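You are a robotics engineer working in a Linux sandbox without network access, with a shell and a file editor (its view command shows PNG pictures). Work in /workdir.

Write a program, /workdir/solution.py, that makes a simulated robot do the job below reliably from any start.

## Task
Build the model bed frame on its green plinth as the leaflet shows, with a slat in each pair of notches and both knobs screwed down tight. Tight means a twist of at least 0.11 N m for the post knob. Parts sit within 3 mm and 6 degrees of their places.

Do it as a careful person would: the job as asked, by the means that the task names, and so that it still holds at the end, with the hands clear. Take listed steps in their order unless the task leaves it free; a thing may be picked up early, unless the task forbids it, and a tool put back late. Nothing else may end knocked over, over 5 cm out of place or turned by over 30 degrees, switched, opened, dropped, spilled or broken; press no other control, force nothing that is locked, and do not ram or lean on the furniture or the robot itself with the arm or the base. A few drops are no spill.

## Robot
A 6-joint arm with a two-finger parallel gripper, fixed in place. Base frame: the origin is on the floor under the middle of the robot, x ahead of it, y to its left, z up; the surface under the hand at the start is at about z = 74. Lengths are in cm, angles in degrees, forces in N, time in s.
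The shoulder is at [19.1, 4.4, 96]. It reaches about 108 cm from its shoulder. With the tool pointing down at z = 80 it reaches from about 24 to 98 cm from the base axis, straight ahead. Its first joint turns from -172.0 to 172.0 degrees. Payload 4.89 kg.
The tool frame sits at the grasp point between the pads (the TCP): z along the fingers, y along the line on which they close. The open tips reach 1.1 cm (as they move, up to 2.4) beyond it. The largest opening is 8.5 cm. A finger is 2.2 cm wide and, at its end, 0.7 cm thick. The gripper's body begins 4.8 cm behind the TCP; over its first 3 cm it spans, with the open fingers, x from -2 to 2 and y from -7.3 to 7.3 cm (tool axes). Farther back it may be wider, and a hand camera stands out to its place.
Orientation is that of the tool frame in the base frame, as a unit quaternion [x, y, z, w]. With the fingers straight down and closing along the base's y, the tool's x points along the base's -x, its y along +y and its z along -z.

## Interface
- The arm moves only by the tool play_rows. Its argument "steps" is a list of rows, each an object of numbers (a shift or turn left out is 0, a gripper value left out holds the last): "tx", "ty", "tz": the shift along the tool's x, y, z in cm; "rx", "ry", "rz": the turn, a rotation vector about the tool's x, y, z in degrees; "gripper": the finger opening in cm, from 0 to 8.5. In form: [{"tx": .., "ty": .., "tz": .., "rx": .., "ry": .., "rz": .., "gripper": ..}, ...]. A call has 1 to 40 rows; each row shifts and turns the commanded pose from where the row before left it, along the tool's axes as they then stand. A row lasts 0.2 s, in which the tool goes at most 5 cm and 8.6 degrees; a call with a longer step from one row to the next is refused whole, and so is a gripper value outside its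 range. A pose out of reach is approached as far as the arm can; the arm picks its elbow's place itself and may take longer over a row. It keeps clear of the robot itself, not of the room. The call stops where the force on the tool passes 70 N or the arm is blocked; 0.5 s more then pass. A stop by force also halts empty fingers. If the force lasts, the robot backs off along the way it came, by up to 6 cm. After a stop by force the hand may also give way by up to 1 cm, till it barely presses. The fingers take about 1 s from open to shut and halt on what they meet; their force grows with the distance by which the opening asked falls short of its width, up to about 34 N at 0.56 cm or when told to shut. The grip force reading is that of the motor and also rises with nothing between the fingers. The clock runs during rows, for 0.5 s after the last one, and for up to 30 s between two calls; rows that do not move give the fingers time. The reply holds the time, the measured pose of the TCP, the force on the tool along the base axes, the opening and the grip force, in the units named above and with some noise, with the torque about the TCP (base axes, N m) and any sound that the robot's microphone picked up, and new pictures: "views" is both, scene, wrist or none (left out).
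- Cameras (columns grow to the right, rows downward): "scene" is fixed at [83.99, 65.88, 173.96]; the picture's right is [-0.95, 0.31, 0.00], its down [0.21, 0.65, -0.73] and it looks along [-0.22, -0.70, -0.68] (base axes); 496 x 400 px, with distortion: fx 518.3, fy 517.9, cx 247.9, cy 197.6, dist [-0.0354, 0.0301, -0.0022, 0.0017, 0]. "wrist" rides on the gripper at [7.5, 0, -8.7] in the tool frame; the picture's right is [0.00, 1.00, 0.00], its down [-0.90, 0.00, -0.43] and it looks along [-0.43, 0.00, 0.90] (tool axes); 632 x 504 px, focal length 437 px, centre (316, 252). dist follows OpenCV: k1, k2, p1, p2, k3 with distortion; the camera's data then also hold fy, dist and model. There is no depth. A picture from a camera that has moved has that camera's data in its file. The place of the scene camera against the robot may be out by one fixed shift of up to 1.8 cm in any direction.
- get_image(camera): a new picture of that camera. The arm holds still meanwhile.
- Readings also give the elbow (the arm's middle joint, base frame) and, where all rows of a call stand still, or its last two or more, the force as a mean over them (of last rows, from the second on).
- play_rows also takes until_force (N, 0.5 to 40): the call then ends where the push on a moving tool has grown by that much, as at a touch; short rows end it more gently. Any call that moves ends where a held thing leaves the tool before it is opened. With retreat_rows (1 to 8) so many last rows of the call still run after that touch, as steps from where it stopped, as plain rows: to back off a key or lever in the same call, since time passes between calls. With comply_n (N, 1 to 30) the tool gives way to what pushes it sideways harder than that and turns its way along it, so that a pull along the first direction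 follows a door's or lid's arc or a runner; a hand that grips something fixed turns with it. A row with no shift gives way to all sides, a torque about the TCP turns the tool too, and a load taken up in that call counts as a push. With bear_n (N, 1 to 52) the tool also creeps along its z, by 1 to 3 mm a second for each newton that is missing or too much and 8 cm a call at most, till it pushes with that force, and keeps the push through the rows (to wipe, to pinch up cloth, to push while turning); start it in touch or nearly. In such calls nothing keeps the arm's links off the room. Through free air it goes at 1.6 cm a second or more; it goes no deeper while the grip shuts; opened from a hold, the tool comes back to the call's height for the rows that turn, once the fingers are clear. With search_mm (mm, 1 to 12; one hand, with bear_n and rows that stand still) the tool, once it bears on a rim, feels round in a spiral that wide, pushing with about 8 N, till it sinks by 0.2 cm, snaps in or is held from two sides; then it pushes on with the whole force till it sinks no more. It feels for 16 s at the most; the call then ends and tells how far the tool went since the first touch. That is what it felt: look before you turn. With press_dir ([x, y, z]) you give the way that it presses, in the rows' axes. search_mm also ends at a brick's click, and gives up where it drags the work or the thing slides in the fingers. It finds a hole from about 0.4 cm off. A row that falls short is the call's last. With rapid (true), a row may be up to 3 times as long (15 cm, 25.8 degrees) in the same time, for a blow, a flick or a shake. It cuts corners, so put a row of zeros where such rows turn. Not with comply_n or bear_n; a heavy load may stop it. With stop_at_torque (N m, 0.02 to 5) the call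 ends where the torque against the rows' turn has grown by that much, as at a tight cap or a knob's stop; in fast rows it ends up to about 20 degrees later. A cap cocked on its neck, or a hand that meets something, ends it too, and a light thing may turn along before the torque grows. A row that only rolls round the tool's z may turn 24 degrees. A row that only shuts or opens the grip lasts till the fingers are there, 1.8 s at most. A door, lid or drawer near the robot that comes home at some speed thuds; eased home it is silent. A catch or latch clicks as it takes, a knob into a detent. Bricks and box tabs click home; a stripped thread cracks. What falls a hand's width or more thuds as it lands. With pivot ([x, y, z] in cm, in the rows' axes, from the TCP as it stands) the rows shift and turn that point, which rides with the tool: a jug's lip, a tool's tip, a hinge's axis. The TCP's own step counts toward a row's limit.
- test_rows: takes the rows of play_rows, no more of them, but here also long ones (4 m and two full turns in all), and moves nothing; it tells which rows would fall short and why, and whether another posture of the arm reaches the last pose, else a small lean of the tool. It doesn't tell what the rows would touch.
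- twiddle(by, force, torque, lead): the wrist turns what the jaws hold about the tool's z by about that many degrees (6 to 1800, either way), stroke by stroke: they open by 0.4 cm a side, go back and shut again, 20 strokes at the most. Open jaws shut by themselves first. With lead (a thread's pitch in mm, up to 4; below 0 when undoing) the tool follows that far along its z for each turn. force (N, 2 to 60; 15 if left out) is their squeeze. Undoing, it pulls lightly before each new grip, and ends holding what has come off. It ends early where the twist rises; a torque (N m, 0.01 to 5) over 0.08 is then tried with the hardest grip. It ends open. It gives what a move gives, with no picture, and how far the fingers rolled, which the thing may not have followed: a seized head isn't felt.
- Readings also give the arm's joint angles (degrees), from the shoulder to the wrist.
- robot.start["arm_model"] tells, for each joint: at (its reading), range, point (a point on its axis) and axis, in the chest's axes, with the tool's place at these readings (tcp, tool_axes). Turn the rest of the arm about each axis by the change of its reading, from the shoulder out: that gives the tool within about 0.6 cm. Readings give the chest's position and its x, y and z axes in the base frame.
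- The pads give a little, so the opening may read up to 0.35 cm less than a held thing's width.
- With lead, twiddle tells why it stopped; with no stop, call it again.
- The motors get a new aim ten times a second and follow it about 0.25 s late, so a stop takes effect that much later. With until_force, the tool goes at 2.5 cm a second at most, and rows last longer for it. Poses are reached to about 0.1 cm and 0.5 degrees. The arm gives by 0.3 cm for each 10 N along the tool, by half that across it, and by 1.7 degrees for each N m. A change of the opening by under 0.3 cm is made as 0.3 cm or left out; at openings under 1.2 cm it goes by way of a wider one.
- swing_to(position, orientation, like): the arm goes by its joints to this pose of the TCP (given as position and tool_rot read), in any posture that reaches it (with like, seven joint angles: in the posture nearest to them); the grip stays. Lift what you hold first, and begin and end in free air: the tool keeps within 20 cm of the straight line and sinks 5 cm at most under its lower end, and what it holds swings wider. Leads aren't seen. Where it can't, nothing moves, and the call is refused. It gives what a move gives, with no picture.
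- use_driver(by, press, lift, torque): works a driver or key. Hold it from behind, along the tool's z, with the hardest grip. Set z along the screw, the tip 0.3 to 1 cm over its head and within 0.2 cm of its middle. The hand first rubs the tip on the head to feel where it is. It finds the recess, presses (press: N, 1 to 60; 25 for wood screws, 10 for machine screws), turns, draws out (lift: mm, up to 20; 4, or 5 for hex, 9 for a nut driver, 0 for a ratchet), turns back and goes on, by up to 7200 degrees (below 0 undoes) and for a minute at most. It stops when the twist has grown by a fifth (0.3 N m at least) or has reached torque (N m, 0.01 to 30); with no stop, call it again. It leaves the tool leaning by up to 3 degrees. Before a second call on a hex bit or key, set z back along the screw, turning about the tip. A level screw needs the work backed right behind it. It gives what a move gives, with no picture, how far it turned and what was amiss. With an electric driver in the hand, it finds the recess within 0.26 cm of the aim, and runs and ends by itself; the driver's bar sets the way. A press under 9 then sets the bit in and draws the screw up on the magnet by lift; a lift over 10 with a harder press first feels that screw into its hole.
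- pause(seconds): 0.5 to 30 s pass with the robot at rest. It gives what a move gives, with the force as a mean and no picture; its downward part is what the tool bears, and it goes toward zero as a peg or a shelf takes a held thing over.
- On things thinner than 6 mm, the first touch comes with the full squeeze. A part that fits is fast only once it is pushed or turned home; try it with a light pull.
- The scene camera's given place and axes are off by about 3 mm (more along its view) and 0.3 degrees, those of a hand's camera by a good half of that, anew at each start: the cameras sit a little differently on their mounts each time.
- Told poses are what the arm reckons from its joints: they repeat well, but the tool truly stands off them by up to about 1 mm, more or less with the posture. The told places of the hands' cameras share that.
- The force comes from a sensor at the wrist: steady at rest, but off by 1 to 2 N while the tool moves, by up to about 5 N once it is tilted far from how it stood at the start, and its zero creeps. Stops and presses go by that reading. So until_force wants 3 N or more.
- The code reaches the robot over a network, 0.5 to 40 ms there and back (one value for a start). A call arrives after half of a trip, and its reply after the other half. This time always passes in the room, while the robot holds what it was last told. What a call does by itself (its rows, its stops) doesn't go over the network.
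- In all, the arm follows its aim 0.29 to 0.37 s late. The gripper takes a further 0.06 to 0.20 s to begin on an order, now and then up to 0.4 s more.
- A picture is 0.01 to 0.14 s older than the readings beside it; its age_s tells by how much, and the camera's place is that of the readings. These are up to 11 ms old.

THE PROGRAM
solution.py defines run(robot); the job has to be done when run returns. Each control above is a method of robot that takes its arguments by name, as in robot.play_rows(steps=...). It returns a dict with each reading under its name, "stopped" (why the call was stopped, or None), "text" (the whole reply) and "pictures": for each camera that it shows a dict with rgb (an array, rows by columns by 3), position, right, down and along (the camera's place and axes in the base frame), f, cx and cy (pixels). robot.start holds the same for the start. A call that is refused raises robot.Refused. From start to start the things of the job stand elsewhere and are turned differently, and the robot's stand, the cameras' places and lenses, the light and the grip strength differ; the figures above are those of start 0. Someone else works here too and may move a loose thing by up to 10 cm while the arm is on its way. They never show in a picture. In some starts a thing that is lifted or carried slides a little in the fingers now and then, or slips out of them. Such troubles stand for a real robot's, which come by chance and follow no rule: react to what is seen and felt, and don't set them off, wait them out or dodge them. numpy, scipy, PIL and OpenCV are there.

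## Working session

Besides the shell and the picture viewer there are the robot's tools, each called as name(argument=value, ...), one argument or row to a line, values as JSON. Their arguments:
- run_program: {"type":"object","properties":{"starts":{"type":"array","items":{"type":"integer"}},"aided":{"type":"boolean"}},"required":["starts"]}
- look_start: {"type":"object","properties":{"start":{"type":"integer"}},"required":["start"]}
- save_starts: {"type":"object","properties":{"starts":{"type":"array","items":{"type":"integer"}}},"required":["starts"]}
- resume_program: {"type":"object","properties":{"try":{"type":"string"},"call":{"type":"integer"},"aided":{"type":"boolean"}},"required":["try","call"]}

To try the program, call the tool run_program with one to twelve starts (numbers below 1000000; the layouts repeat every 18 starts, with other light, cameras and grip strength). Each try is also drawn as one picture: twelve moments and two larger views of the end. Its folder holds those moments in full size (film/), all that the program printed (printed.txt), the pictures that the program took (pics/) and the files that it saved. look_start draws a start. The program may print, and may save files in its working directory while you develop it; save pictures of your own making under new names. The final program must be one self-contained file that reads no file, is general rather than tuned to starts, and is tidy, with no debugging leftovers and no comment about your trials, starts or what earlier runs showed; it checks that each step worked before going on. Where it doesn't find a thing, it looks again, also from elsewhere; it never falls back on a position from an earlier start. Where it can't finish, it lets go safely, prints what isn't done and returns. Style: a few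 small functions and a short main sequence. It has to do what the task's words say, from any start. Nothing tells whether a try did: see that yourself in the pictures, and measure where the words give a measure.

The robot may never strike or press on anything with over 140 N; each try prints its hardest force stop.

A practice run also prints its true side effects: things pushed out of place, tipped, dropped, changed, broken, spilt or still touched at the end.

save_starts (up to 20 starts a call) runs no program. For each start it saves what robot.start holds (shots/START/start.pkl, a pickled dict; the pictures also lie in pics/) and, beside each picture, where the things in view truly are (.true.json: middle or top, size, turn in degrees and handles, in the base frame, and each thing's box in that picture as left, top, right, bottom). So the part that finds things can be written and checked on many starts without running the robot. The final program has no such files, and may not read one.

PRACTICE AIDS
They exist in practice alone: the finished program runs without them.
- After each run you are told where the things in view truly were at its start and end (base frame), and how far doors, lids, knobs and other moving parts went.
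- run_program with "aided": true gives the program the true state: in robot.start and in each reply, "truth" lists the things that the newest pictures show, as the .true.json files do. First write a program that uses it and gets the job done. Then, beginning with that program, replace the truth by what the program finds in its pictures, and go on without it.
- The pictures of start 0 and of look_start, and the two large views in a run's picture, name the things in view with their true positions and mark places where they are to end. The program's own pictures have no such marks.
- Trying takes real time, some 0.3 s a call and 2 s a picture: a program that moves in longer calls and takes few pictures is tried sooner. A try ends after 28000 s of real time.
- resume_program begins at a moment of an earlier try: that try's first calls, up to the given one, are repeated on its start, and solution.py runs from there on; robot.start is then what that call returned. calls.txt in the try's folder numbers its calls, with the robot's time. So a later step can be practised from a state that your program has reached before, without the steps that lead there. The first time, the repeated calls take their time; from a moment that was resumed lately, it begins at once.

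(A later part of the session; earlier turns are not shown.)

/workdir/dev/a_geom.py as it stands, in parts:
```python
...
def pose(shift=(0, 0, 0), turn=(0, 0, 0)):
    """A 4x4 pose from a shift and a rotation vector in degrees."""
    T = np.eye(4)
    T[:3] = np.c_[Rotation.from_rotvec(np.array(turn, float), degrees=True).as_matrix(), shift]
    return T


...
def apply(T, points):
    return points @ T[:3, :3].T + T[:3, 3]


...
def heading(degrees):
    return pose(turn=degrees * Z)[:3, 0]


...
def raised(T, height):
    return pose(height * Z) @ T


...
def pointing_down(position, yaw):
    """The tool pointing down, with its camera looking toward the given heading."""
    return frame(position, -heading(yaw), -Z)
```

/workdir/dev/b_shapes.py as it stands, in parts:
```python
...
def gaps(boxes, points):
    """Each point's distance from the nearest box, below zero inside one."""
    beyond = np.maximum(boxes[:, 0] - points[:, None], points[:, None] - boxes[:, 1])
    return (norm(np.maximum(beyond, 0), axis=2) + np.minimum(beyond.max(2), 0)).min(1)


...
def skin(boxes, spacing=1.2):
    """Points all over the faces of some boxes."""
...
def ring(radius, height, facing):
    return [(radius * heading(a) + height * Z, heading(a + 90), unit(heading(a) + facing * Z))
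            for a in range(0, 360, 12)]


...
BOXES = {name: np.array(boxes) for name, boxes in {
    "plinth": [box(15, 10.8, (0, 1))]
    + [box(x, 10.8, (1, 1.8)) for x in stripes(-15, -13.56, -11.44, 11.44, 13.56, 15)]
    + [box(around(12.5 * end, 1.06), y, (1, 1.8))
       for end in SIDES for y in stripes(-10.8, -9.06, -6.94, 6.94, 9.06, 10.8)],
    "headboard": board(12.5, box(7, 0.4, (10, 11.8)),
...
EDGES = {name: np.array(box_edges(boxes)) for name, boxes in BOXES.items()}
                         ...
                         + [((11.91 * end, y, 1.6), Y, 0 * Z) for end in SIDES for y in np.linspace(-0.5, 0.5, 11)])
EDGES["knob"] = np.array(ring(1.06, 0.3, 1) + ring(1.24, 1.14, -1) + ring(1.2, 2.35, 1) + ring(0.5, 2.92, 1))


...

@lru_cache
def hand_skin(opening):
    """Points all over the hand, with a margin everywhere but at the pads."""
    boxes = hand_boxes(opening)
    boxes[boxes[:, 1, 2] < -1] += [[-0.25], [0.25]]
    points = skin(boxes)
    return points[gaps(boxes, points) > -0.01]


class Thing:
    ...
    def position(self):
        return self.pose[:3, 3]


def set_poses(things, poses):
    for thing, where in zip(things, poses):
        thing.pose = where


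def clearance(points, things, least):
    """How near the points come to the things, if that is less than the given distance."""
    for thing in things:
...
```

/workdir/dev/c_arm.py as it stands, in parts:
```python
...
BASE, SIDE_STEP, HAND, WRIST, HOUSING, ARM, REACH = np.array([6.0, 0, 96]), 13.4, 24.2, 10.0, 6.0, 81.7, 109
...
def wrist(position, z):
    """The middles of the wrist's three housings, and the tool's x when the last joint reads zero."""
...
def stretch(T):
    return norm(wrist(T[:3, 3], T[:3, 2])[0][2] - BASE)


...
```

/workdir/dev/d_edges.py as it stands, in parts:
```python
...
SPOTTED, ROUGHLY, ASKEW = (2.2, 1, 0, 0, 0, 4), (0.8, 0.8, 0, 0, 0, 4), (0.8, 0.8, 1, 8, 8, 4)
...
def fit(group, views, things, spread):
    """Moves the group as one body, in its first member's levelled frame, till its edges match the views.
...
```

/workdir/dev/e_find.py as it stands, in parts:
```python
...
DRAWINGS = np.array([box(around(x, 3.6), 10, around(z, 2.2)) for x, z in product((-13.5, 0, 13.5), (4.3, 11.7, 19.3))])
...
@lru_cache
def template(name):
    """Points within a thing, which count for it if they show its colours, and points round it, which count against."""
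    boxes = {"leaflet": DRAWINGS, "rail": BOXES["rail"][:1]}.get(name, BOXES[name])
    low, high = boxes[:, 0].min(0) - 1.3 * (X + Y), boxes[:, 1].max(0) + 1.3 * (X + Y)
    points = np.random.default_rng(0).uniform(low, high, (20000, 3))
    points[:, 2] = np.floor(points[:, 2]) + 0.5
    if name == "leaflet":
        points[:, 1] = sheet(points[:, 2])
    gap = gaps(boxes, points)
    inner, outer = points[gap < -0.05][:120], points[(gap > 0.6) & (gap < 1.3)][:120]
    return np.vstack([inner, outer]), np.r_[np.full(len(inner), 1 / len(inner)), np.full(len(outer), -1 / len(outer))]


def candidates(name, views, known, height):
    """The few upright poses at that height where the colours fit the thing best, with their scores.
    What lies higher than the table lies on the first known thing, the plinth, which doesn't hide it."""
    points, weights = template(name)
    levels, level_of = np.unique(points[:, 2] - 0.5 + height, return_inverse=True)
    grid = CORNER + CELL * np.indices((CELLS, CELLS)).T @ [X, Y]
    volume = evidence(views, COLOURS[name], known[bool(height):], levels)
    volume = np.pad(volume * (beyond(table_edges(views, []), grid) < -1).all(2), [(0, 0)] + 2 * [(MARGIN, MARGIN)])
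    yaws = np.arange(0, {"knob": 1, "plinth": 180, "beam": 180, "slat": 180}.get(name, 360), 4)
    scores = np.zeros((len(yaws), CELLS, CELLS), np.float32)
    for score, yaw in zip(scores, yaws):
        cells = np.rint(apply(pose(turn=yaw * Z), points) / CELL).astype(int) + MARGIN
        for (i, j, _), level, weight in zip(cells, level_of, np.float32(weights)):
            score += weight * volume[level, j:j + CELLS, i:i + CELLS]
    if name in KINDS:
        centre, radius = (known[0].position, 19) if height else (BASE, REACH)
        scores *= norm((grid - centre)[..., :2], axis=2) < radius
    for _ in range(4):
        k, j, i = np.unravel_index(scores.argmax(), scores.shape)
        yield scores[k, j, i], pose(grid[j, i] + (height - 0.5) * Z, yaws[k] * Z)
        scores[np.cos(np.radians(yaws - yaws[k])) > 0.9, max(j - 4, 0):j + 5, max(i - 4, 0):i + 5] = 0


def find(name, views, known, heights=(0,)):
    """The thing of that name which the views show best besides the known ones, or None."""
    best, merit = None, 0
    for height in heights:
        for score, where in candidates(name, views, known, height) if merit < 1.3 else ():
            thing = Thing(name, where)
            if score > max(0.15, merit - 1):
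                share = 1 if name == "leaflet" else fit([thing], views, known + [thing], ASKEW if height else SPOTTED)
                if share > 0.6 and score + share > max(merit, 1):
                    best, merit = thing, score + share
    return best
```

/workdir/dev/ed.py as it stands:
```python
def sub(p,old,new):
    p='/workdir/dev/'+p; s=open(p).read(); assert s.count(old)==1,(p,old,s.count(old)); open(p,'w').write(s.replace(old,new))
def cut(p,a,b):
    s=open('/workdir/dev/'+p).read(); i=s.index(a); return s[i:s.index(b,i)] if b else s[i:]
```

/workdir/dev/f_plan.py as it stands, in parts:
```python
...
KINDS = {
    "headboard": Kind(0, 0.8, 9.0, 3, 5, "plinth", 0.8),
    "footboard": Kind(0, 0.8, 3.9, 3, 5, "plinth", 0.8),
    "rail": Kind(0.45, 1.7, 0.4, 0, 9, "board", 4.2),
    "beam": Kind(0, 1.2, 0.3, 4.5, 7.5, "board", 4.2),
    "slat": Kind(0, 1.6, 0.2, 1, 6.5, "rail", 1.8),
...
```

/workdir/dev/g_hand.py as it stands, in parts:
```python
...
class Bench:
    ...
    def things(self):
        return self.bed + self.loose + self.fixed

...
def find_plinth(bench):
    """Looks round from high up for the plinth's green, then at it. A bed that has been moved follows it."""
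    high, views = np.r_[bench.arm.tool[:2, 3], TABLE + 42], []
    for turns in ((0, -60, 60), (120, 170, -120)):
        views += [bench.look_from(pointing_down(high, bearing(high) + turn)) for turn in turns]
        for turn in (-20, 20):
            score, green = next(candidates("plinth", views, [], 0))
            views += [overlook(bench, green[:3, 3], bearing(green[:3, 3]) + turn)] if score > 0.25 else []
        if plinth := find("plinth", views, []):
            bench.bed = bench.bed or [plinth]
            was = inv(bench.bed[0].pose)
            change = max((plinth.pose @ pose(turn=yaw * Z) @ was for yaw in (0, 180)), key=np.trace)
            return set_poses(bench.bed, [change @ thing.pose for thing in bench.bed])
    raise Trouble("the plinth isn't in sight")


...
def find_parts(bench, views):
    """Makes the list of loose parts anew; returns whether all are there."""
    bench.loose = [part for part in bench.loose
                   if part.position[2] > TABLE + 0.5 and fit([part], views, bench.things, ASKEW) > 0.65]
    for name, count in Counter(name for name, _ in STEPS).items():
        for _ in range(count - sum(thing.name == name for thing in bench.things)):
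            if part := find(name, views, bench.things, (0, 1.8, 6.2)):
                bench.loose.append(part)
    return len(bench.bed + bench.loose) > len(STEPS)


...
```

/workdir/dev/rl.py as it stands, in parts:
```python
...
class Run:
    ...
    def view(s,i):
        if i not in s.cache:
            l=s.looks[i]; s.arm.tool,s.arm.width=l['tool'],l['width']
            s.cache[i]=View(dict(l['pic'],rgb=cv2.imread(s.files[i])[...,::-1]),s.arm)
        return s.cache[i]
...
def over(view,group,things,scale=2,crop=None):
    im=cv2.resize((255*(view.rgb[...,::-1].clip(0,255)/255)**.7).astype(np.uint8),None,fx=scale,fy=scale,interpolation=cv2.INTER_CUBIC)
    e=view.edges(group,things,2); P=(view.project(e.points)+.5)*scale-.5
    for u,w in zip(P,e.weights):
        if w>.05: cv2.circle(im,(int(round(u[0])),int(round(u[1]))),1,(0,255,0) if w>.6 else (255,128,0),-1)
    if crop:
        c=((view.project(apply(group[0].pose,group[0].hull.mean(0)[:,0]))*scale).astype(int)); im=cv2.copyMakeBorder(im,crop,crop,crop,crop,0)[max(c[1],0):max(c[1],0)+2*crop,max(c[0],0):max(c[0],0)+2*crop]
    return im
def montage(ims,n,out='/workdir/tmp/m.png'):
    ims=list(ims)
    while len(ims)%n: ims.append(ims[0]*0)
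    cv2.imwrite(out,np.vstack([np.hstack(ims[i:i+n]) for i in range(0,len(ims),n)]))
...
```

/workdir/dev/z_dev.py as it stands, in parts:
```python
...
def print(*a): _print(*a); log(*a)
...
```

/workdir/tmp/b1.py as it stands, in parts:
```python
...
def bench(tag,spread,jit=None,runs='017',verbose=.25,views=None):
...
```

```bash
cd /workdir; cat > tmp/j3.py <<'E'
from rl import *
import util
L=util.L
r=Run('023_start75')
def rest(roll):
    R=pose(turn=roll*X)@pose(-1.45*Z); return pose((0,0,-apply(R,L.EDGES['knob'][:,0])[:,2].min()))@R
L.EDGES['knob']=np.array(list(EDGES['knob'])+ring(1.05,0.0,-1))
ims=[]
for i,c,roll,yaw in ((109,(98.1,-7.4,74),140,-90),(110,(98.1,-7.4,74),140,-90),(212,(39.3,-39.3,74),140,-134),(92,(89.8,-20.4,74),0,0),(111,(52.6,-35.9,90),141,-48),(89,(62.7,-48.4,87.5),0,0)):
    t=Thing('knob',pose(c,yaw*Z)@rest(roll)); v=r.view(i); print(fit([t],[v],[t],(.8,.8,0,0,0,12)),apply(t.pose,1.45*Z))
    ims.append(cv2.resize(over(v,[t],[t],6,330),(660,660)))
montage(ims,3)
E
./py tmp/j3.py
```

```text
0.8013994195702386 [98.192 -7.483 75.457]
0.857631608969375 [98.222 -7.475 75.457]
0.8039553141323865 [ 39.273 -39.407  75.457]
0.8348322651045371 [ 89.879 -20.482  75.45 ]
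0.7521586190887435 [ 52.666 -35.877  91.455]
0.8351354330570345 [ 62.714 -48.493  88.95 ]
```

View /workdir/tmp/m.png

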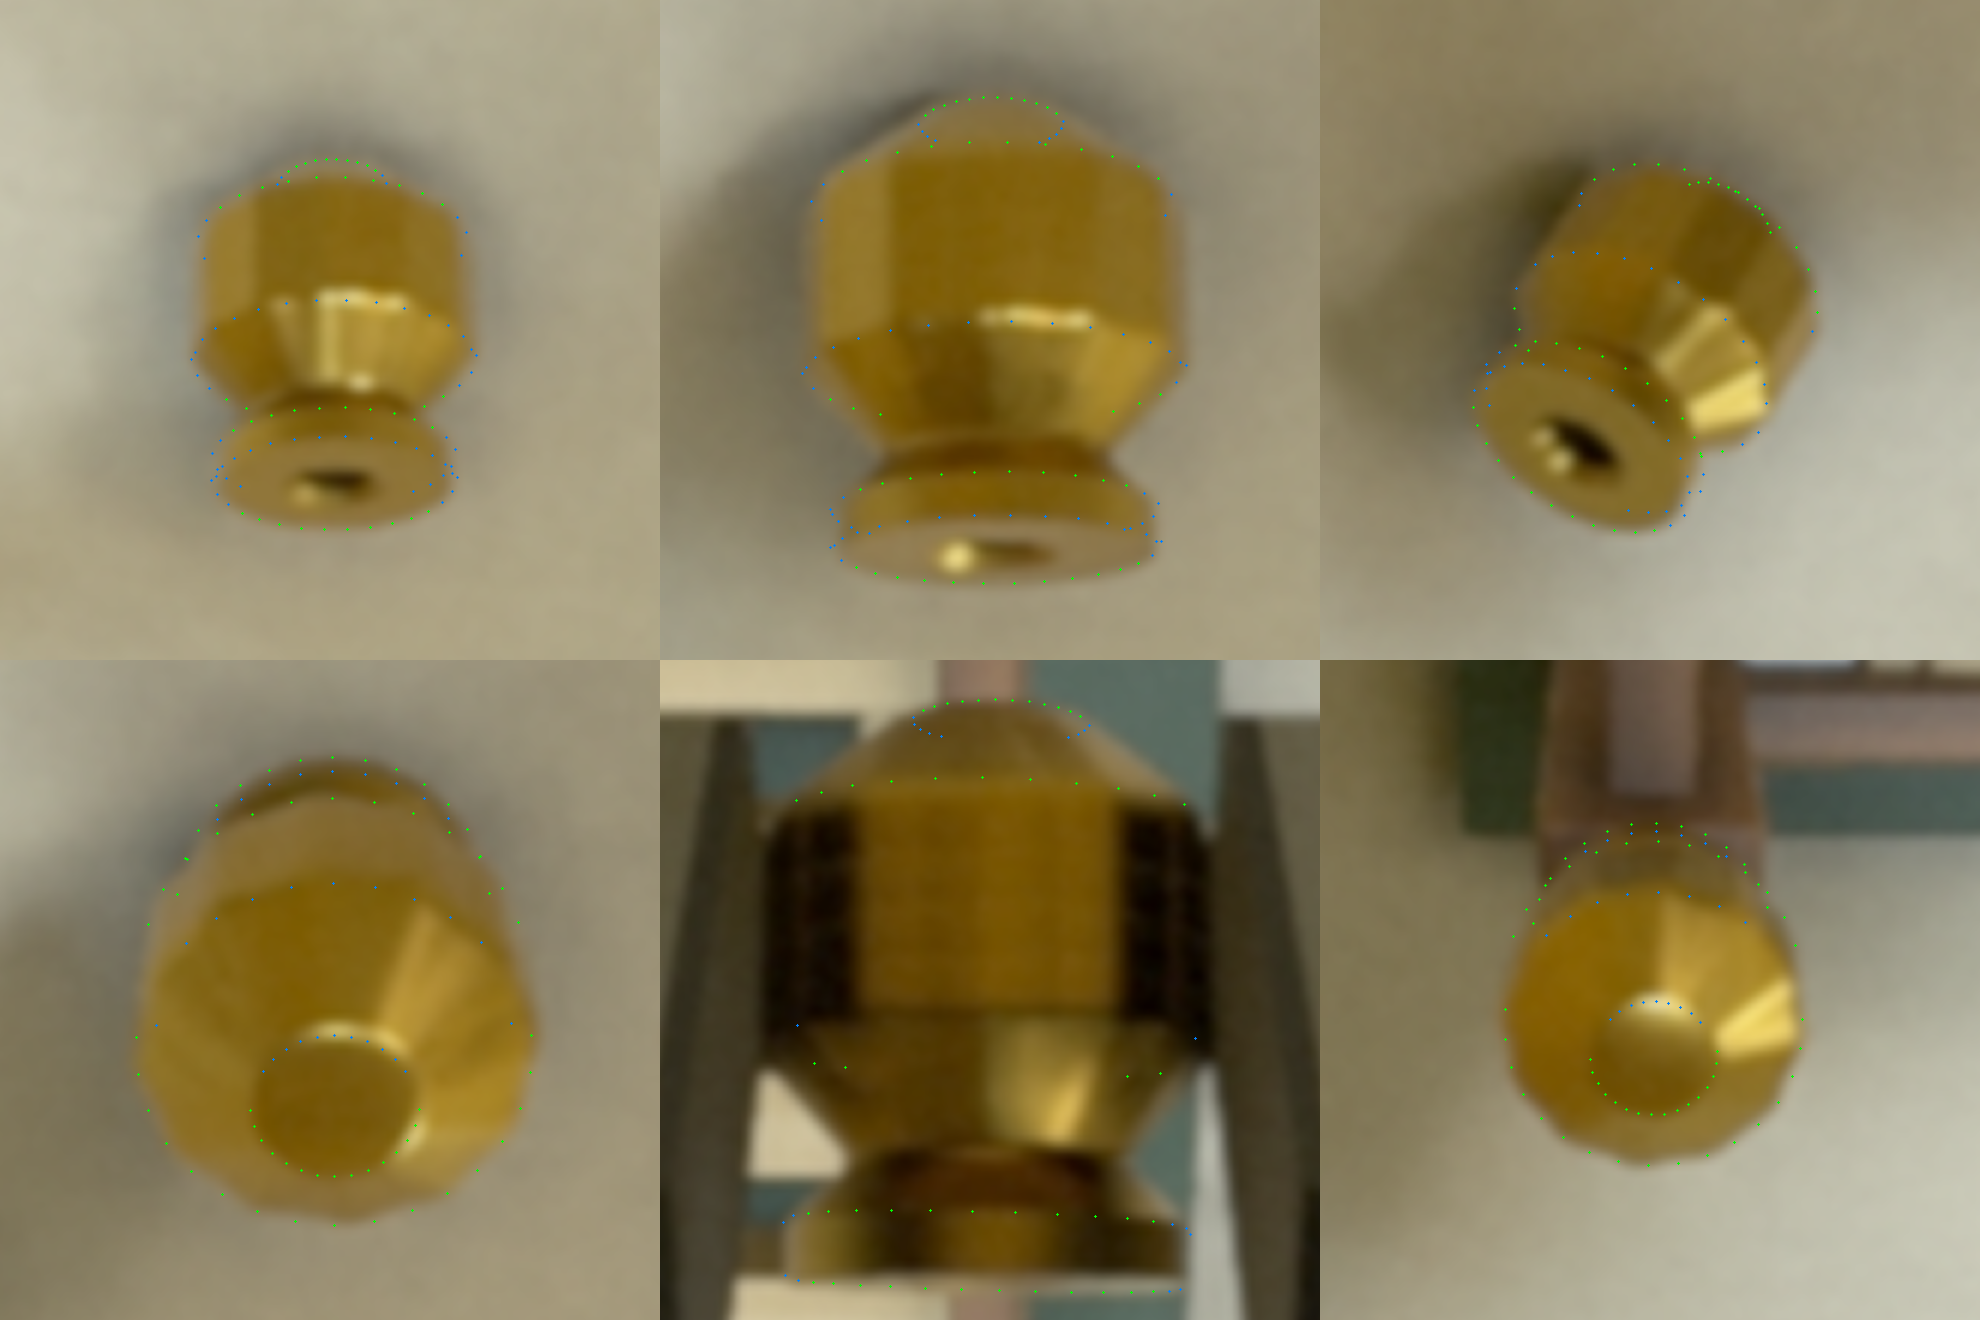

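```bash
cd /workdir; cat > tmp/p1.py <<'E'
from ed import *
sub('b_shapes.py','''EDGES["knob"] = np.array(ring(1.06, 0.3, 1) + ring(1.24, 1.14, -1) + ring(1.2, 2.35, 1) + ring(0.5, 2.92, 1))
''','''EDGES["knob"] = np.vstack([ring(1.05, 0, -1), ring(1.06, 0.3, 1), ring(1.24, 1.14, -1), ring(1.2, 2.35, 1),
                           ring(0.5, 2.92, 1)])
# The turns about its x at which a part that has fallen over comes to rest.
ROLLS = {"headboard": (90, -100), "footboard": (90, -90), "rail": (90, -90, -127), "beam": (90,), "knob": (90, 140)}


def resting(name, roll):
    """The pose of a part that lies at the origin, turned about its x by that much."""
    if not roll:
        return np.eye(4)
    _, y, z = apply(pose(turn=roll * X), EDGES[name][:, 0]).T
    return pose((0, -(y.min() + y.max()) / 2, -z.min()), roll * X)
''')
sub('b_shapes.py','''        return self.pose[:3, 3]
''','''        return self.pose[:3, 3]

    @property
    def middle(self):
        return apply(self.pose, self.hull.mean(0)[:, 0])

    @property
    def fallen(self):
        return self.pose[2, 2] < 0.5
''')
sub('e_find.py',cut('e_find.py','@lru_cache\ndef template','    if name == "leaflet":'),'''@lru_cache
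def template(name, roll):
    """Points within a thing, which count for it if they show its colours, and points round it, which count against."""
    boxes, rest = {"leaflet": DRAWINGS, "rail": BOXES["rail"][:1]}.get(name, BOXES[name]), resting(name, roll)
    corners = apply(rest, skin(boxes, 50))
    points = np.random.default_rng(0).uniform(corners.min(0) - (1.3, 1.3, 0), corners.max(0) + (1.3, 1.3, 0), (20000, 3))
    points[:, 2] = np.floor(points[:, 2].clip(0)) + 0.5
''')
sub('e_find.py','gap = gaps(boxes, points)','gap = gaps(boxes, apply(inv(rest), points))')
sub('e_find.py','''def candidates(name, views, known, height):
    """The few upright poses at that height where''','''def candidates(name, views, known, height=0, roll=0):
    """The few poses at that height and roll where''')
sub('e_find.py','template(name)\n','template(name, roll)\n')
sub('e_find.py','(height - 0.5) * Z, yaws[k] * Z)','(height - 0.5) * Z, yaws[k] * Z) @ resting(name, roll)')
sub('e_find.py',cut('e_find.py','def find(',None),'''def find(name, views, known):
    """The thing of that name which the views show best besides the known ones, or None.
    A part may stand on the table, have fallen over there or have been left on the bed."""
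    best, merit, sure = None, 0, False
    for height, roll in [(0, 0), *product([0], ROLLS.get(name, ())), *product((1.8, 6.2) if name in KINDS else (), [0])]:
        for score, where in candidates(name, views, known, height, roll) if not sure else ():
            thing = Thing(name, where)
            if score > max(0.15, merit - 1):
                share = 1 if name == "leaflet" else fit([thing], views, known + [thing], ASKEW if height else SPOTTED)
                if LOG: print('      ',name,height,roll,'%.2f %.2f'%(score,share),thing.position.round(1))
                if share > 0.55 and score + share > max(merit, 1):
                    best, merit, sure = thing, score + share, share > 0.85 and score > 0.45
    return best


LOG = 0
''')
sub('g_hand.py','find(name, views, bench.things, (0, 1.8, 6.2))','find(name, views, bench.things)')
sub('g_hand.py','candidates("plinth", views, [], 0)','candidates("plinth", views, [])')
E
./py tmp/p1.py
cat > tmp/j4.py <<'E'
from rl import *
import util
L=util.L; L.LOG=1
for run,name,which in (('023_start81','rail',(1,)),('022_start56','rail',(1,)),('023_start75','knob',(2,4,5))):
    r=Run(run); idx=[i for i,l in enumerate(r.looks) if 'map_table' in l['why']][::7]
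    for w in which:
        V=[r.view(i) for i in range(idx[w],idx[w]+11)]
        k=[k for k,f in enumerate(r.fits) if f['views'][0]==idx[w] and f['things'][f['group'][0]][0]==name]
        if not k: k=[k for k,f in enumerate(r.fits) if f['views'][0]>=idx[w]]
        th=r.things(k[0]); b=[th[0]]+[t for t in th[1:] if not np.allclose(t.place,np.eye(4)) or t.name=='leaflet']
        print(run,w,[(t['centre'],t['tilt']) for t in r.looks[idx[w]+2]['truth'] if name in t['name']])
        for n in range(2 if name=='rail' else 1):
            t0=time.time(); p=find(name,V,b); 
            if p: b.append(p); print('  ->',p.middle,p.pose[:3,2],'%.1fs'%(time.time()-t0))
            if p and p.fallen: break
E
./py tmp/j4.py | cut -c1-120
```

```text
023_start81 1 [([101.5, 2.6, 75.5], 0), ([84.8, -17.4, 74.8], 90)]
       rail 0 0 0.46 0.56 [ 85.7 -18.5  74. ]
       rail 0 0 0.38 0.49 [ 88.1 -21.   74. ]
       rail 0 0 0.37 0.74 [ 84.1 -18.1  74. ]
       rail 0 0 0.32 0.56 [ 82.3 -15.1  74. ]
       rail 0 90 0.55 0.70 [ 83.8 -18.4  74.4]
       rail 0 90 0.54 0.94 [ 85.9 -16.3  74.4]
  -> [ 84.839 -17.314  74.85 ] [-0.717 -0.697  0.   ] 8.0s
022_start56 1 [([66.4, -50.2, 79.5], 0), ([92.2, -25.3, 74.8], 127)]
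       rail 0 0 0.40 0.57 [ 92.  -25.4  74. ]
       rail 0 0 0.30 0.56 [ 92.2 -25.3  74. ]
       rail 0 0 0.28 0.53 [ 92.9 -26.4  74. ]
       rail 0 0 0.25 0.53 [ 90.4 -23.7  74. ]
       rail 0 90 0.66 0.69 [ 93.2 -24.4  74.4]
       rail 0 90 0.65 0.51 [ 91.  -26.4  74.4]
       rail 0 90 0.50 0.65 [ 92.3 -23.3  74.4]
       rail 0 90 0.50 0.47 [ 89.5 -24.7  74.4]
       rail 0 -90 0.66 0.69 [ 93.1 -24.4  75.3]
       rail 0 -90 0.63 0.78 [ 91.  -26.3  75.3]
       rail 0 -90 0.48 0.60 [ 94.8 -26.2  75.3]
       rail 0 -90 0.47 0.64 [ 92.1 -23.3  75.3]
       rail 0 -127 0.45 0.57 [ 91.1 -26.1  76.1]
  -> [ 92.094 -25.335  74.85 ] [0.741 0.671 0.   ] 15.4s
023_start75 2 [([98.1, -7.4, 75.4], 140), ([62.7, -48.4, 89.0], 0)]
       knob 0 0 0.75 0.65 [98.1 -7.7 74. ]
       knob 0 90 0.73 0.54 [98.1 -5.8 75.2]
       knob 0 140 0.68 0.56 [98.4 -7.3 76.6]
  -> [98.12  -7.665 75.45 ] [0. 0. 1.] 3.7s
023_start75 4 [([39.3, -39.3, 75.4], 140), ([62.7, -48.4, 89.0], 0)]
       knob 0 0 0.83 0.55 [ 39.5 -39.9  74. ]
       knob 0 0 0.36 0.45 [ 80.4 -80.   74. ]
       knob 0 0 0.35 0.23 [ 76.9 -76.9  74. ]
       knob 0 0 0.26 0.33 [ 74.2 -74.   74. ]
       knob 0 90 0.82 0.54 [ 39.6 -38.1  75.2]
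       knob 0 90 0.27 0.27 [ 80.  -78.7  75.2]
       knob 0 90 0.26 0.55 [ 77.  -75.4  75.2]
       knob 0 90 0.17 0.59 [ 75.2 -73.5  75.2]
       knob 0 140 0.79 0.56 [ 39.  -38.7  76.6]
  -> [ 39.011 -39.67   75.457] [ 0.007 -0.643 -0.766] 4.8s
023_start75 5 [([39.3, -39.3, 75.4], 140), ([62.7, -48.4, 89.0], 0)]
       knob 0 0 0.81 0.55 [ 39.5 -39.8  74. ]
       knob 0 90 0.79 0.63 [ 39.1 -38.2  75.2]
       knob 0 140 0.76 0.47 [ 39.6 -39.1  76.6]
  -> [ 39.147 -39.636  75.233] [ 0.005 -1.    -0.   ] 4.5s
```

```bash
cd /workdir; cat > tmp/j5.py <<'E'
from rl import *
from collections import Counter
C=Counter()
for d in sorted(glob.glob('/workdir/runs/023_*')):
    r=Run(d.split('/')[-1])
    for k,f in enumerate(r.fits):
        if f['kind']=='SEATED' and f['why'][0]=='take':
            name=f['things'][f['group'][0]][0]; T=inv(f['after'])@r.looks[f['views'][0]]['tool']
            lean=abs(round(np.degrees(np.arcsin(T[2,1]))/7)*7); tilt=round(np.degrees(np.arcsin(T[2,0]))/6)*6
            C[name,lean]+=1
            if lean or abs(tilt)>30: print(d[-2:],name,'lean',lean,'tilt',tilt,'r %.1f'%norm((f['after'][:3,3]-BASE)[:2]),'t',r.looks[f['views'][0]]['time'])
print(C)
# reach of the finger tips for a radial tilt
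for tilt in (0,15,30,42,50,60,70):
    for rr in np.arange(125,80,-.5):
        T=pointing_down(BASE*(1,1,0)+rr*heading(-50)+75.5*Z,-50)@pose(turn=-tilt*Y)@pose(-2.4*Z)
        if stretch(raised(T,2))<ARM-.25: break
    print(tilt,rr,'low %.1f'%(apply(T,hand_skin(1))[:,2].min()-74),'housing low %.1f'%(wrist(T[:3,3],T[:3,2])[0][:,2].min()-80))
E
./py tmp/j5.py; grep -A12 "^  *72[0-9].* slat$" runs/023_start77/log.txt | grep STOP; grep -n "" runs/023_start77/calls.txt | awk -F'[ ,]+' '$0 ~ /74[3-6]\.[0-9]/' | cut -c1-250 | head
```

```text
72 beam lean 7 tilt 0 r 47.9 t 425.0
77 slat lean 14 tilt -30 r 104.8 t 742.5
77 slat lean 14 tilt 24 r 105.7 t 852.3
Counter({('slat', 0): 68, ('rail', 0): 35, ('knob', 0): 22, ('footboard', 0): 13, ('headboard', 0): 12, ('beam', 0): 12, ('slat', 14): 2, ('beam', 7): 1})
0 92.0 low 1.5 housing low 22.1
15 98.5 low 1.2 housing low 18.6
30 104.0 low 1.0 housing low 13.6
42 107.5 low 0.8 housing low 8.6
50 108.5 low -0.2 housing low 5.0
60 109.0 low -2.7 housing low 0.2
70 108.5 low -5.0 housing low -4.8
   745.0    STOP [64.9, -83.23, 77.46] stopped in row 1: the held thing left the tool; the commanded pose is now the measured one
289:289 745.0 s play_rows
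290:290 746.7 s play_rows
```

```bash
cd /workdir && ls dev && cat dev/a_geom.py dev/b_shapes.py dev/c_arm.py
```

```text
a_geom.py
b_shapes.py
c_arm.py
d_edges.py
e_find.py
ed.py
f_plan.py
g_hand.py
h_main.py
mk.sh
rl.py
sum.sh
util.py
y_survey.py
z_dev.py
"""Builds the model bed frame on its plinth: headboard, footboard, rails, beam, slats, knobs.

Every thing is a small model made of boxes. Colour finds it roughly in the hand camera's pictures,
its edges then fix it closely: on the table, in the fingers and on the bed. Lengths are in cm.
"""
from collections import Counter, namedtuple
from contextlib import suppress
from functools import cached_property, lru_cache, partial
from itertools import product

import cv2
import numpy as np
from numpy.linalg import inv, norm
from scipy.spatial.transform import Rotation

TABLE = 74.0
X, Y, Z = np.eye(3)
SIDES = (-1, 1)


class Trouble(Exception):
    """A step did not work."""


# ------------------------------------------------------------------ poses

def pose(shift=(0, 0, 0), turn=(0, 0, 0)):
    """A 4x4 pose from a shift and a rotation vector in degrees."""
    T = np.eye(4)
    T[:3] = np.c_[Rotation.from_rotvec(np.array(turn, float), degrees=True).as_matrix(), shift]
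    return T


def frame(origin, x, z):
    return np.vstack([np.c_[x, np.cross(z, x), z, origin], [0, 0, 0, 1]])


def turn_of(T):
    return Rotation.from_matrix(T[:3, :3]).as_rotvec(degrees=True)


def apply(T, points):
    return points @ T[:3, :3].T + T[:3, 3]


def unit(v):
    return v / norm(v, axis=-1, keepdims=True)


def heading(degrees):
    return pose(turn=degrees * Z)[:3, 0]


def bearing(v):
    return np.degrees(np.arctan2(v[1], v[0]))


def raised(T, height):
    return pose(height * Z) @ T


def levelled(T):
    return pose(T[:3, 3], bearing(T[:3, 0]) * Z)


def pointing_down(position, yaw):
    """The tool pointing down, with its camera looking toward the given heading."""
    return frame(position, -heading(yaw), -Z)


# ------------------------------------------------------------------ shapes

def box(x, y, z):
    """A box from its three ranges; a single number stands for that much to either side of zero."""
    return np.sort([r if np.ndim(r) else (-r, r) for r in (x, y, z)]).T.astype(float)


def around(middle, half):
    return middle - half, middle + half


def gaps(boxes, points):
    """Each point's distance from the nearest box, below zero inside one."""
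    beyond = np.maximum(boxes[:, 0] - points[:, None], points[:, None] - boxes[:, 1])
    return (norm(np.maximum(beyond, 0), axis=2) + np.minimum(beyond.max(2), 0)).min(1)


def hidden(boxes, eye, points):
    """Whether a box stands between each point and the eye."""
    rays = (eye - points + 1e-9)[:, None]
    a, b = (boxes[:, 0] + 0.02 - points[:, None]) / rays, (boxes[:, 1] - 0.02 - points[:, None]) / rays
    return (np.minimum(a, b).max(2).clip(0) < np.maximum(a, b).min(2).clip(max=1)).any(1)


def skin(boxes, spacing=1.2):
    """Points all over the faces of some boxes."""
    points = []
    for low, high in boxes:
        grid = np.array(list(product(*[np.linspace(a, b, int((b - a) / spacing) + 2) for a, b in zip(low, high)])))
        points.append(grid[((grid == low) | (grid == high)).any(1)])
    return np.vstack(points)


def box_edges(boxes, spacing=0.3):
    """Points on the outer edges of a body made of boxes, each with the directions along and out of its edge."""
    edges = []
    for (low, high), axis, corner in product(boxes, range(3), product((0, 1), repeat=2)):
        count = max(1, int((high - low)[axis] / spacing))
        along, u, v = np.roll(np.eye(3), -axis, axis=0)
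        points = low + (high - low) * (np.outer(np.arange(0.5, count) / count, along) + corner @ np.array([u, v]))
        quarters = np.array([i * u + j * v for i, j in product(SIDES, SIDES)])
        filled = np.array([gaps(boxes, points + 0.02 * quarter) < 0 for quarter in quarters]).T
        edges += [(point, along, -unit(flags @ quarters)) for point, flags in zip(points, filled) if sum(flags) == 1]
    return edges


def ring(radius, height, facing):
    return [(radius * heading(a) + height * Z, heading(a + 90), unit(heading(a) + facing * Z))
            for a in range(0, 360, 12)]


def board(height, *panels):
    """Two posts with panels between them, and three brackets on the +y side."""
    boxes = [*panels, box(7, 0.4, (2.2, 6.2)), box(0.66, (0.4, 2), (2.3, 2.6))]
    for side in SIDES:
        boxes += [box(around(8 * side, 1), 1, (0, height)), box(around(8 * side, 0.46), (1, 2.4), (2.7, 3)),
                  box((0.66 * side, 0.91 * side), (0.4, 2), (2.3, 3.7))]
        boxes += [box(around(8 * side + 0.59 * wall, 0.13), (1, 2.4), (2.7, 4.6)) for wall in SIDES]
    return boxes


def stripes(*limits):
    return zip(limits[::2], limits[1::2])


def sheet(z):
    """How far back the leaflet's leaning sheet is at that height."""
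    return 0.577 * z - 9.9


NOTCHES = 3.4 * (np.arange(6) - 2.5)
BOXES = {name: np.array(boxes) for name, boxes in {
    "plinth": [box(15, 10.8, (0, 1))]
    + [box(x, 10.8, (1, 1.8)) for x in stripes(-15, -13.56, -11.44, 11.44, 13.56, 15)]
    + [box(around(12.5 * end, 1.06), y, (1, 1.8))
       for end in SIDES for y in stripes(-10.8, -9.06, -6.94, 6.94, 9.06, 10.8)],
    "headboard": board(12.5, box(7, 0.4, (10, 11.8)),
                       *[box(around(2.4 * k, 0.5), 0.27, (6.2, 10)) for k in range(-2, 3)],
                       *[box(around(8 * side, 0.25), 0.25, (12.5, 13.6)) for side in SIDES]),
    "footboard": board(7.2),
    "rail": [box(11.4, 0.4, (0, 3)), box(10, (0.4, 1.3), (0, 1.2))]
    + [box(x, (0.4, 1.3), (1.2, 1.8)) for x in stripes(-10, *np.ravel([around(n, 0.86) for n in NOTCHES]), 10)],
    "beam": [box(12, 0.6, (0, 1.6))],
    "slat": [box(7.5, 0.8, (0, 0.9))],
    "knob": [box(0.7, 0.7, (0, 1.25)), box(1.1, 0.5, (1.25, 2.3)), box(0.5, 1.1, (1.25, 2.3)),
             box(0.86, 0.86, (1.25, 2.3)), box(0.35, 0.35, (2.3, 2.9))],
    "leaflet": [box(21, (sheet(z), 9.7), (z, z + 2.05)) for z in np.arange(13) * 2.05],
}.items()}
EDGES = {name: np.array(box_edges(boxes)) for name, boxes in BOXES.items()}
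# Shiny parts show other lines: the beam the ends of its flat top, a knob its rings.
EDGES["beam"] = np.array([edge for edge in EDGES["beam"] if edge[1] @ X and edge[2] @ Z > 0]
                         + [((11.91 * end, y, 1.6), Y, 0 * Z) for end in SIDES for y in np.linspace(-0.5, 0.5, 11)])
EDGES["knob"] = np.vstack([ring(1.05, 0, -1), ring(1.06, 0.3, 1), ring(1.24, 1.14, -1), ring(1.2, 2.35, 1),
                           ring(0.5, 2.92, 1)])
# The turns about its x at which a part that has fallen over comes to rest.
ROLLS = {"headboard": (90, -100), "footboard": (90, -90), "rail": (90, -90, -127), "beam": (90,), "knob": (90, 140)}


def resting(name, roll):
    """The pose of a part that lies at the origin, turned about its x by that much."""
    if not roll:
        return np.eye(4)
    _, y, z = apply(pose(turn=roll * X), EDGES[name][:, 0]).T
    return pose((0, -(y.min() + y.max()) / 2, -z.min()), roll * X)


def hand_boxes(opening):
    """The gripper, its linkage and its camera, in the tool frame."""
    half, tip = opening / 2, 2.4 - 1.3 * (opening / 8.5) ** 3
    boxes = [box(2, 3.8, (-9, -4.8)), box(3.8, 3.8, (-20, -9)),
             box((5.5, 10.3), 2.5, (-12.5, -7.8)), box((-5.4, -3), 2.2, (-13, -7.7))]
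    for side in SIDES:
        boxes += [box(1.1, (side * half, side * (half + thick)), (tip - back, tip - front))
                  for thick, front, back in ((0.7, 0, 1), (1.05, 1, 2), (1.4, 2, 3.8))]
        boxes += [box(2, (side * half, side * min(half + 2.9 + 0.55 * k, 7.3)), around(tip - 4.3 - k, 0.5))
                  for k in range(7)]
    return np.array(boxes)


@lru_cache
def hand_skin(opening):
    """Points all over the hand, with a margin everywhere but at the pads."""
    boxes = hand_boxes(opening)
    boxes[boxes[:, 1, 2] < -1] += [[-0.25], [0.25]]
    points = skin(boxes)
    return points[gaps(boxes, points) > -0.01]


class Thing:
    def __init__(self, name, where):
        self.name, self.pose, self.boxes, self.place = name, where, BOXES[name], np.eye(4)
        self.hull = np.array([self.boxes[:, 0].min(0), self.boxes[:, 1].max(0)])[..., None]

    @property
    def position(self):
        return self.pose[:3, 3]

    @property
    def middle(self):
        return apply(self.pose, self.hull.mean(0)[:, 0])

    @property
    def fallen(self):
        return self.pose[2, 2] < 0.5


def set_poses(things, poses):
    for thing, where in zip(things, poses):
        thing.pose = where


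def clearance(points, things, least):
    """How near the points come to the things, if that is less than the given distance."""
    for thing in things:
        local = thing.pose[:3, :3].T @ points.T - (thing.position @ thing.pose[:3, :3])[:, None]
        near = local.T[((local > thing.hull[0] - least) & (local < thing.hull[1] + least)).all(0)]
        if len(near) and least > -0.3:
            least = min(least, gaps(thing.boxes, near).min())
    return least


# ------------------------------------------------------------------ the arm

BASE, SIDE_STEP, HAND, WRIST, HOUSING, ARM, REACH = np.array([6.0, 0, 96]), 13.4, 24.2, 10.0, 6.0, 81.7, 109
MOUNT = frame([7.5, 0, -8.76], Y, unit(np.array([-0.4313, 0, 0.9022])))


def wrist(position, z):
    """The middles of the wrist's three housings, and the tool's x when the last joint reads zero."""
    last = position - HAND * z
    swing = bearing(last - BASE) - np.degrees(np.arcsin(SIDE_STEP / norm((last - BASE)[:2])))
    left = heading(swing + 90)
    back = unit(np.cross(left, z))
    return np.array([last, last + WRIST * back, last + WRIST * back - SIDE_STEP * left]), back


def roll_of(T):
    back = wrist(T[:3, 3], T[:3, 2])[1]
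    return np.degrees(np.arctan2(-back @ T[:3, 1], back @ T[:3, 0]))


def stretch(T):
    return norm(wrist(T[:3, 3], T[:3, 2])[0][2] - BASE)


def reachable(T):
    return 28 < stretch(T) < ARM - 0.25 and abs(roll_of(T)) < 172


def drawn_in(T):
    """The pose, shifted toward the robot as far as it takes to be within reach."""
    while stretch(T) > ARM - 0.5:
        T = pose(-0.3 * heading(bearing(T[:3, 3] - BASE))) @ T
    return T


def room_for(T, opening, things):
    """The gap, up to 2.5 cm, that the hand, the wrist and the forearm leave to the things."""
    housings = wrist(T[:3, 3], T[:3, 2])[0]
    spine = np.vstack([np.linspace(a, b, 6) for a, b in zip(housings, [*housings[1:], (housings[2] + BASE) / 2])])
    return clearance(apply(T, hand_skin(opening)), things, clearance(spine, things, HOUSING + 2.5) - HOUSING)


def overhang(T, points, walls):
    """How far the wrist, or some points that ride with the tool, go beyond each of the walls."""
    housings = wrist(T[:3, 3], T[:3, 2])[0]
    return np.vstack([beyond(walls, housings) + HOUSING, beyond(walls, apply(T, points))]).max(0).clip(0)


def between(A, B, step=4.0):
    """Poses along the straight way from A to B, the last joint keeping within its range."""
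    a, b = roll_of(A), np.clip(roll_of(B), -173, 173)
    lean = np.degrees(np.arccos(np.clip(A[:3, 2] @ B[:3, 2], -1, 1)))
    shift = norm(B[:3, 3] - A[:3, 3])
    count = int(max(shift / step, (abs(b - a) + lean + shift) / 6)) + 1
    way = []
    for share in np.arange(1, count + 1) / count:
        mixed = A + share * (B - A)
        position, z = mixed[:3, 3], unit(mixed[:3, 2])
        way.append(frame(position, wrist(position, z)[1], z) @ pose(turn=(a + share * (b - a)) * Z))
    return way


def through(poses, step):
    return [T for A, B in zip(poses, poses[1:]) for T in between(A, B, step)]


class Arm:
    def __init__(self, robot):
        self.robot, self.mount = robot, MOUNT
        self.read(robot.start)

    def read(self, reply):
        self.reply, self.width = reply, reply["grip_width"]
        self.tool = pose(reply["position"], Rotation.from_quat(reply["tool_rot"]).as_rotvec(degrees=True))
        return reply["stopped"]

    def follow(self, way, **options):
        """Plays one row for each pose; returns why the arm was stopped, if it was."""
        steps = [inv(A) @ B for A, B in zip([self.tool] + way, way)]
        rows = [dict(zip(("tx", "ty", "tz", "rx", "ry", "rz"), map(float, [*T[:3, 3], *turn_of(T)]))) for T in steps]
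        for first in range(0, len(rows), 40):
            if self.read(self.robot.play_rows(steps=rows[first:first + 40], **options)):
                return self.reply["stopped"]
        return None

    def settle(self, goal):
        """The arm's aim moves in steps of 0.1 cm and half a degree: takes the nearest one."""
        for _ in range(2):
            shift = np.round((goal - self.tool)[:3, 3] / 0.1) * 0.1
            turn = np.round(turn_of(goal @ inv(self.tool)) / 0.5) * 0.5
            if shift[:2].any() or turn.any():
                aim = pose(turn=turn) @ self.tool
                aim[:3, 3] = self.tool[:3, 3] + shift
                self.follow([aim])

    def grip(self, opening):
        self.read(self.robot.play_rows(steps=[{"gripper": float(opening)}]))

    def look(self):
        return View(self.robot.get_image(camera="wrist")["pictures"]["wrist"], self)
```

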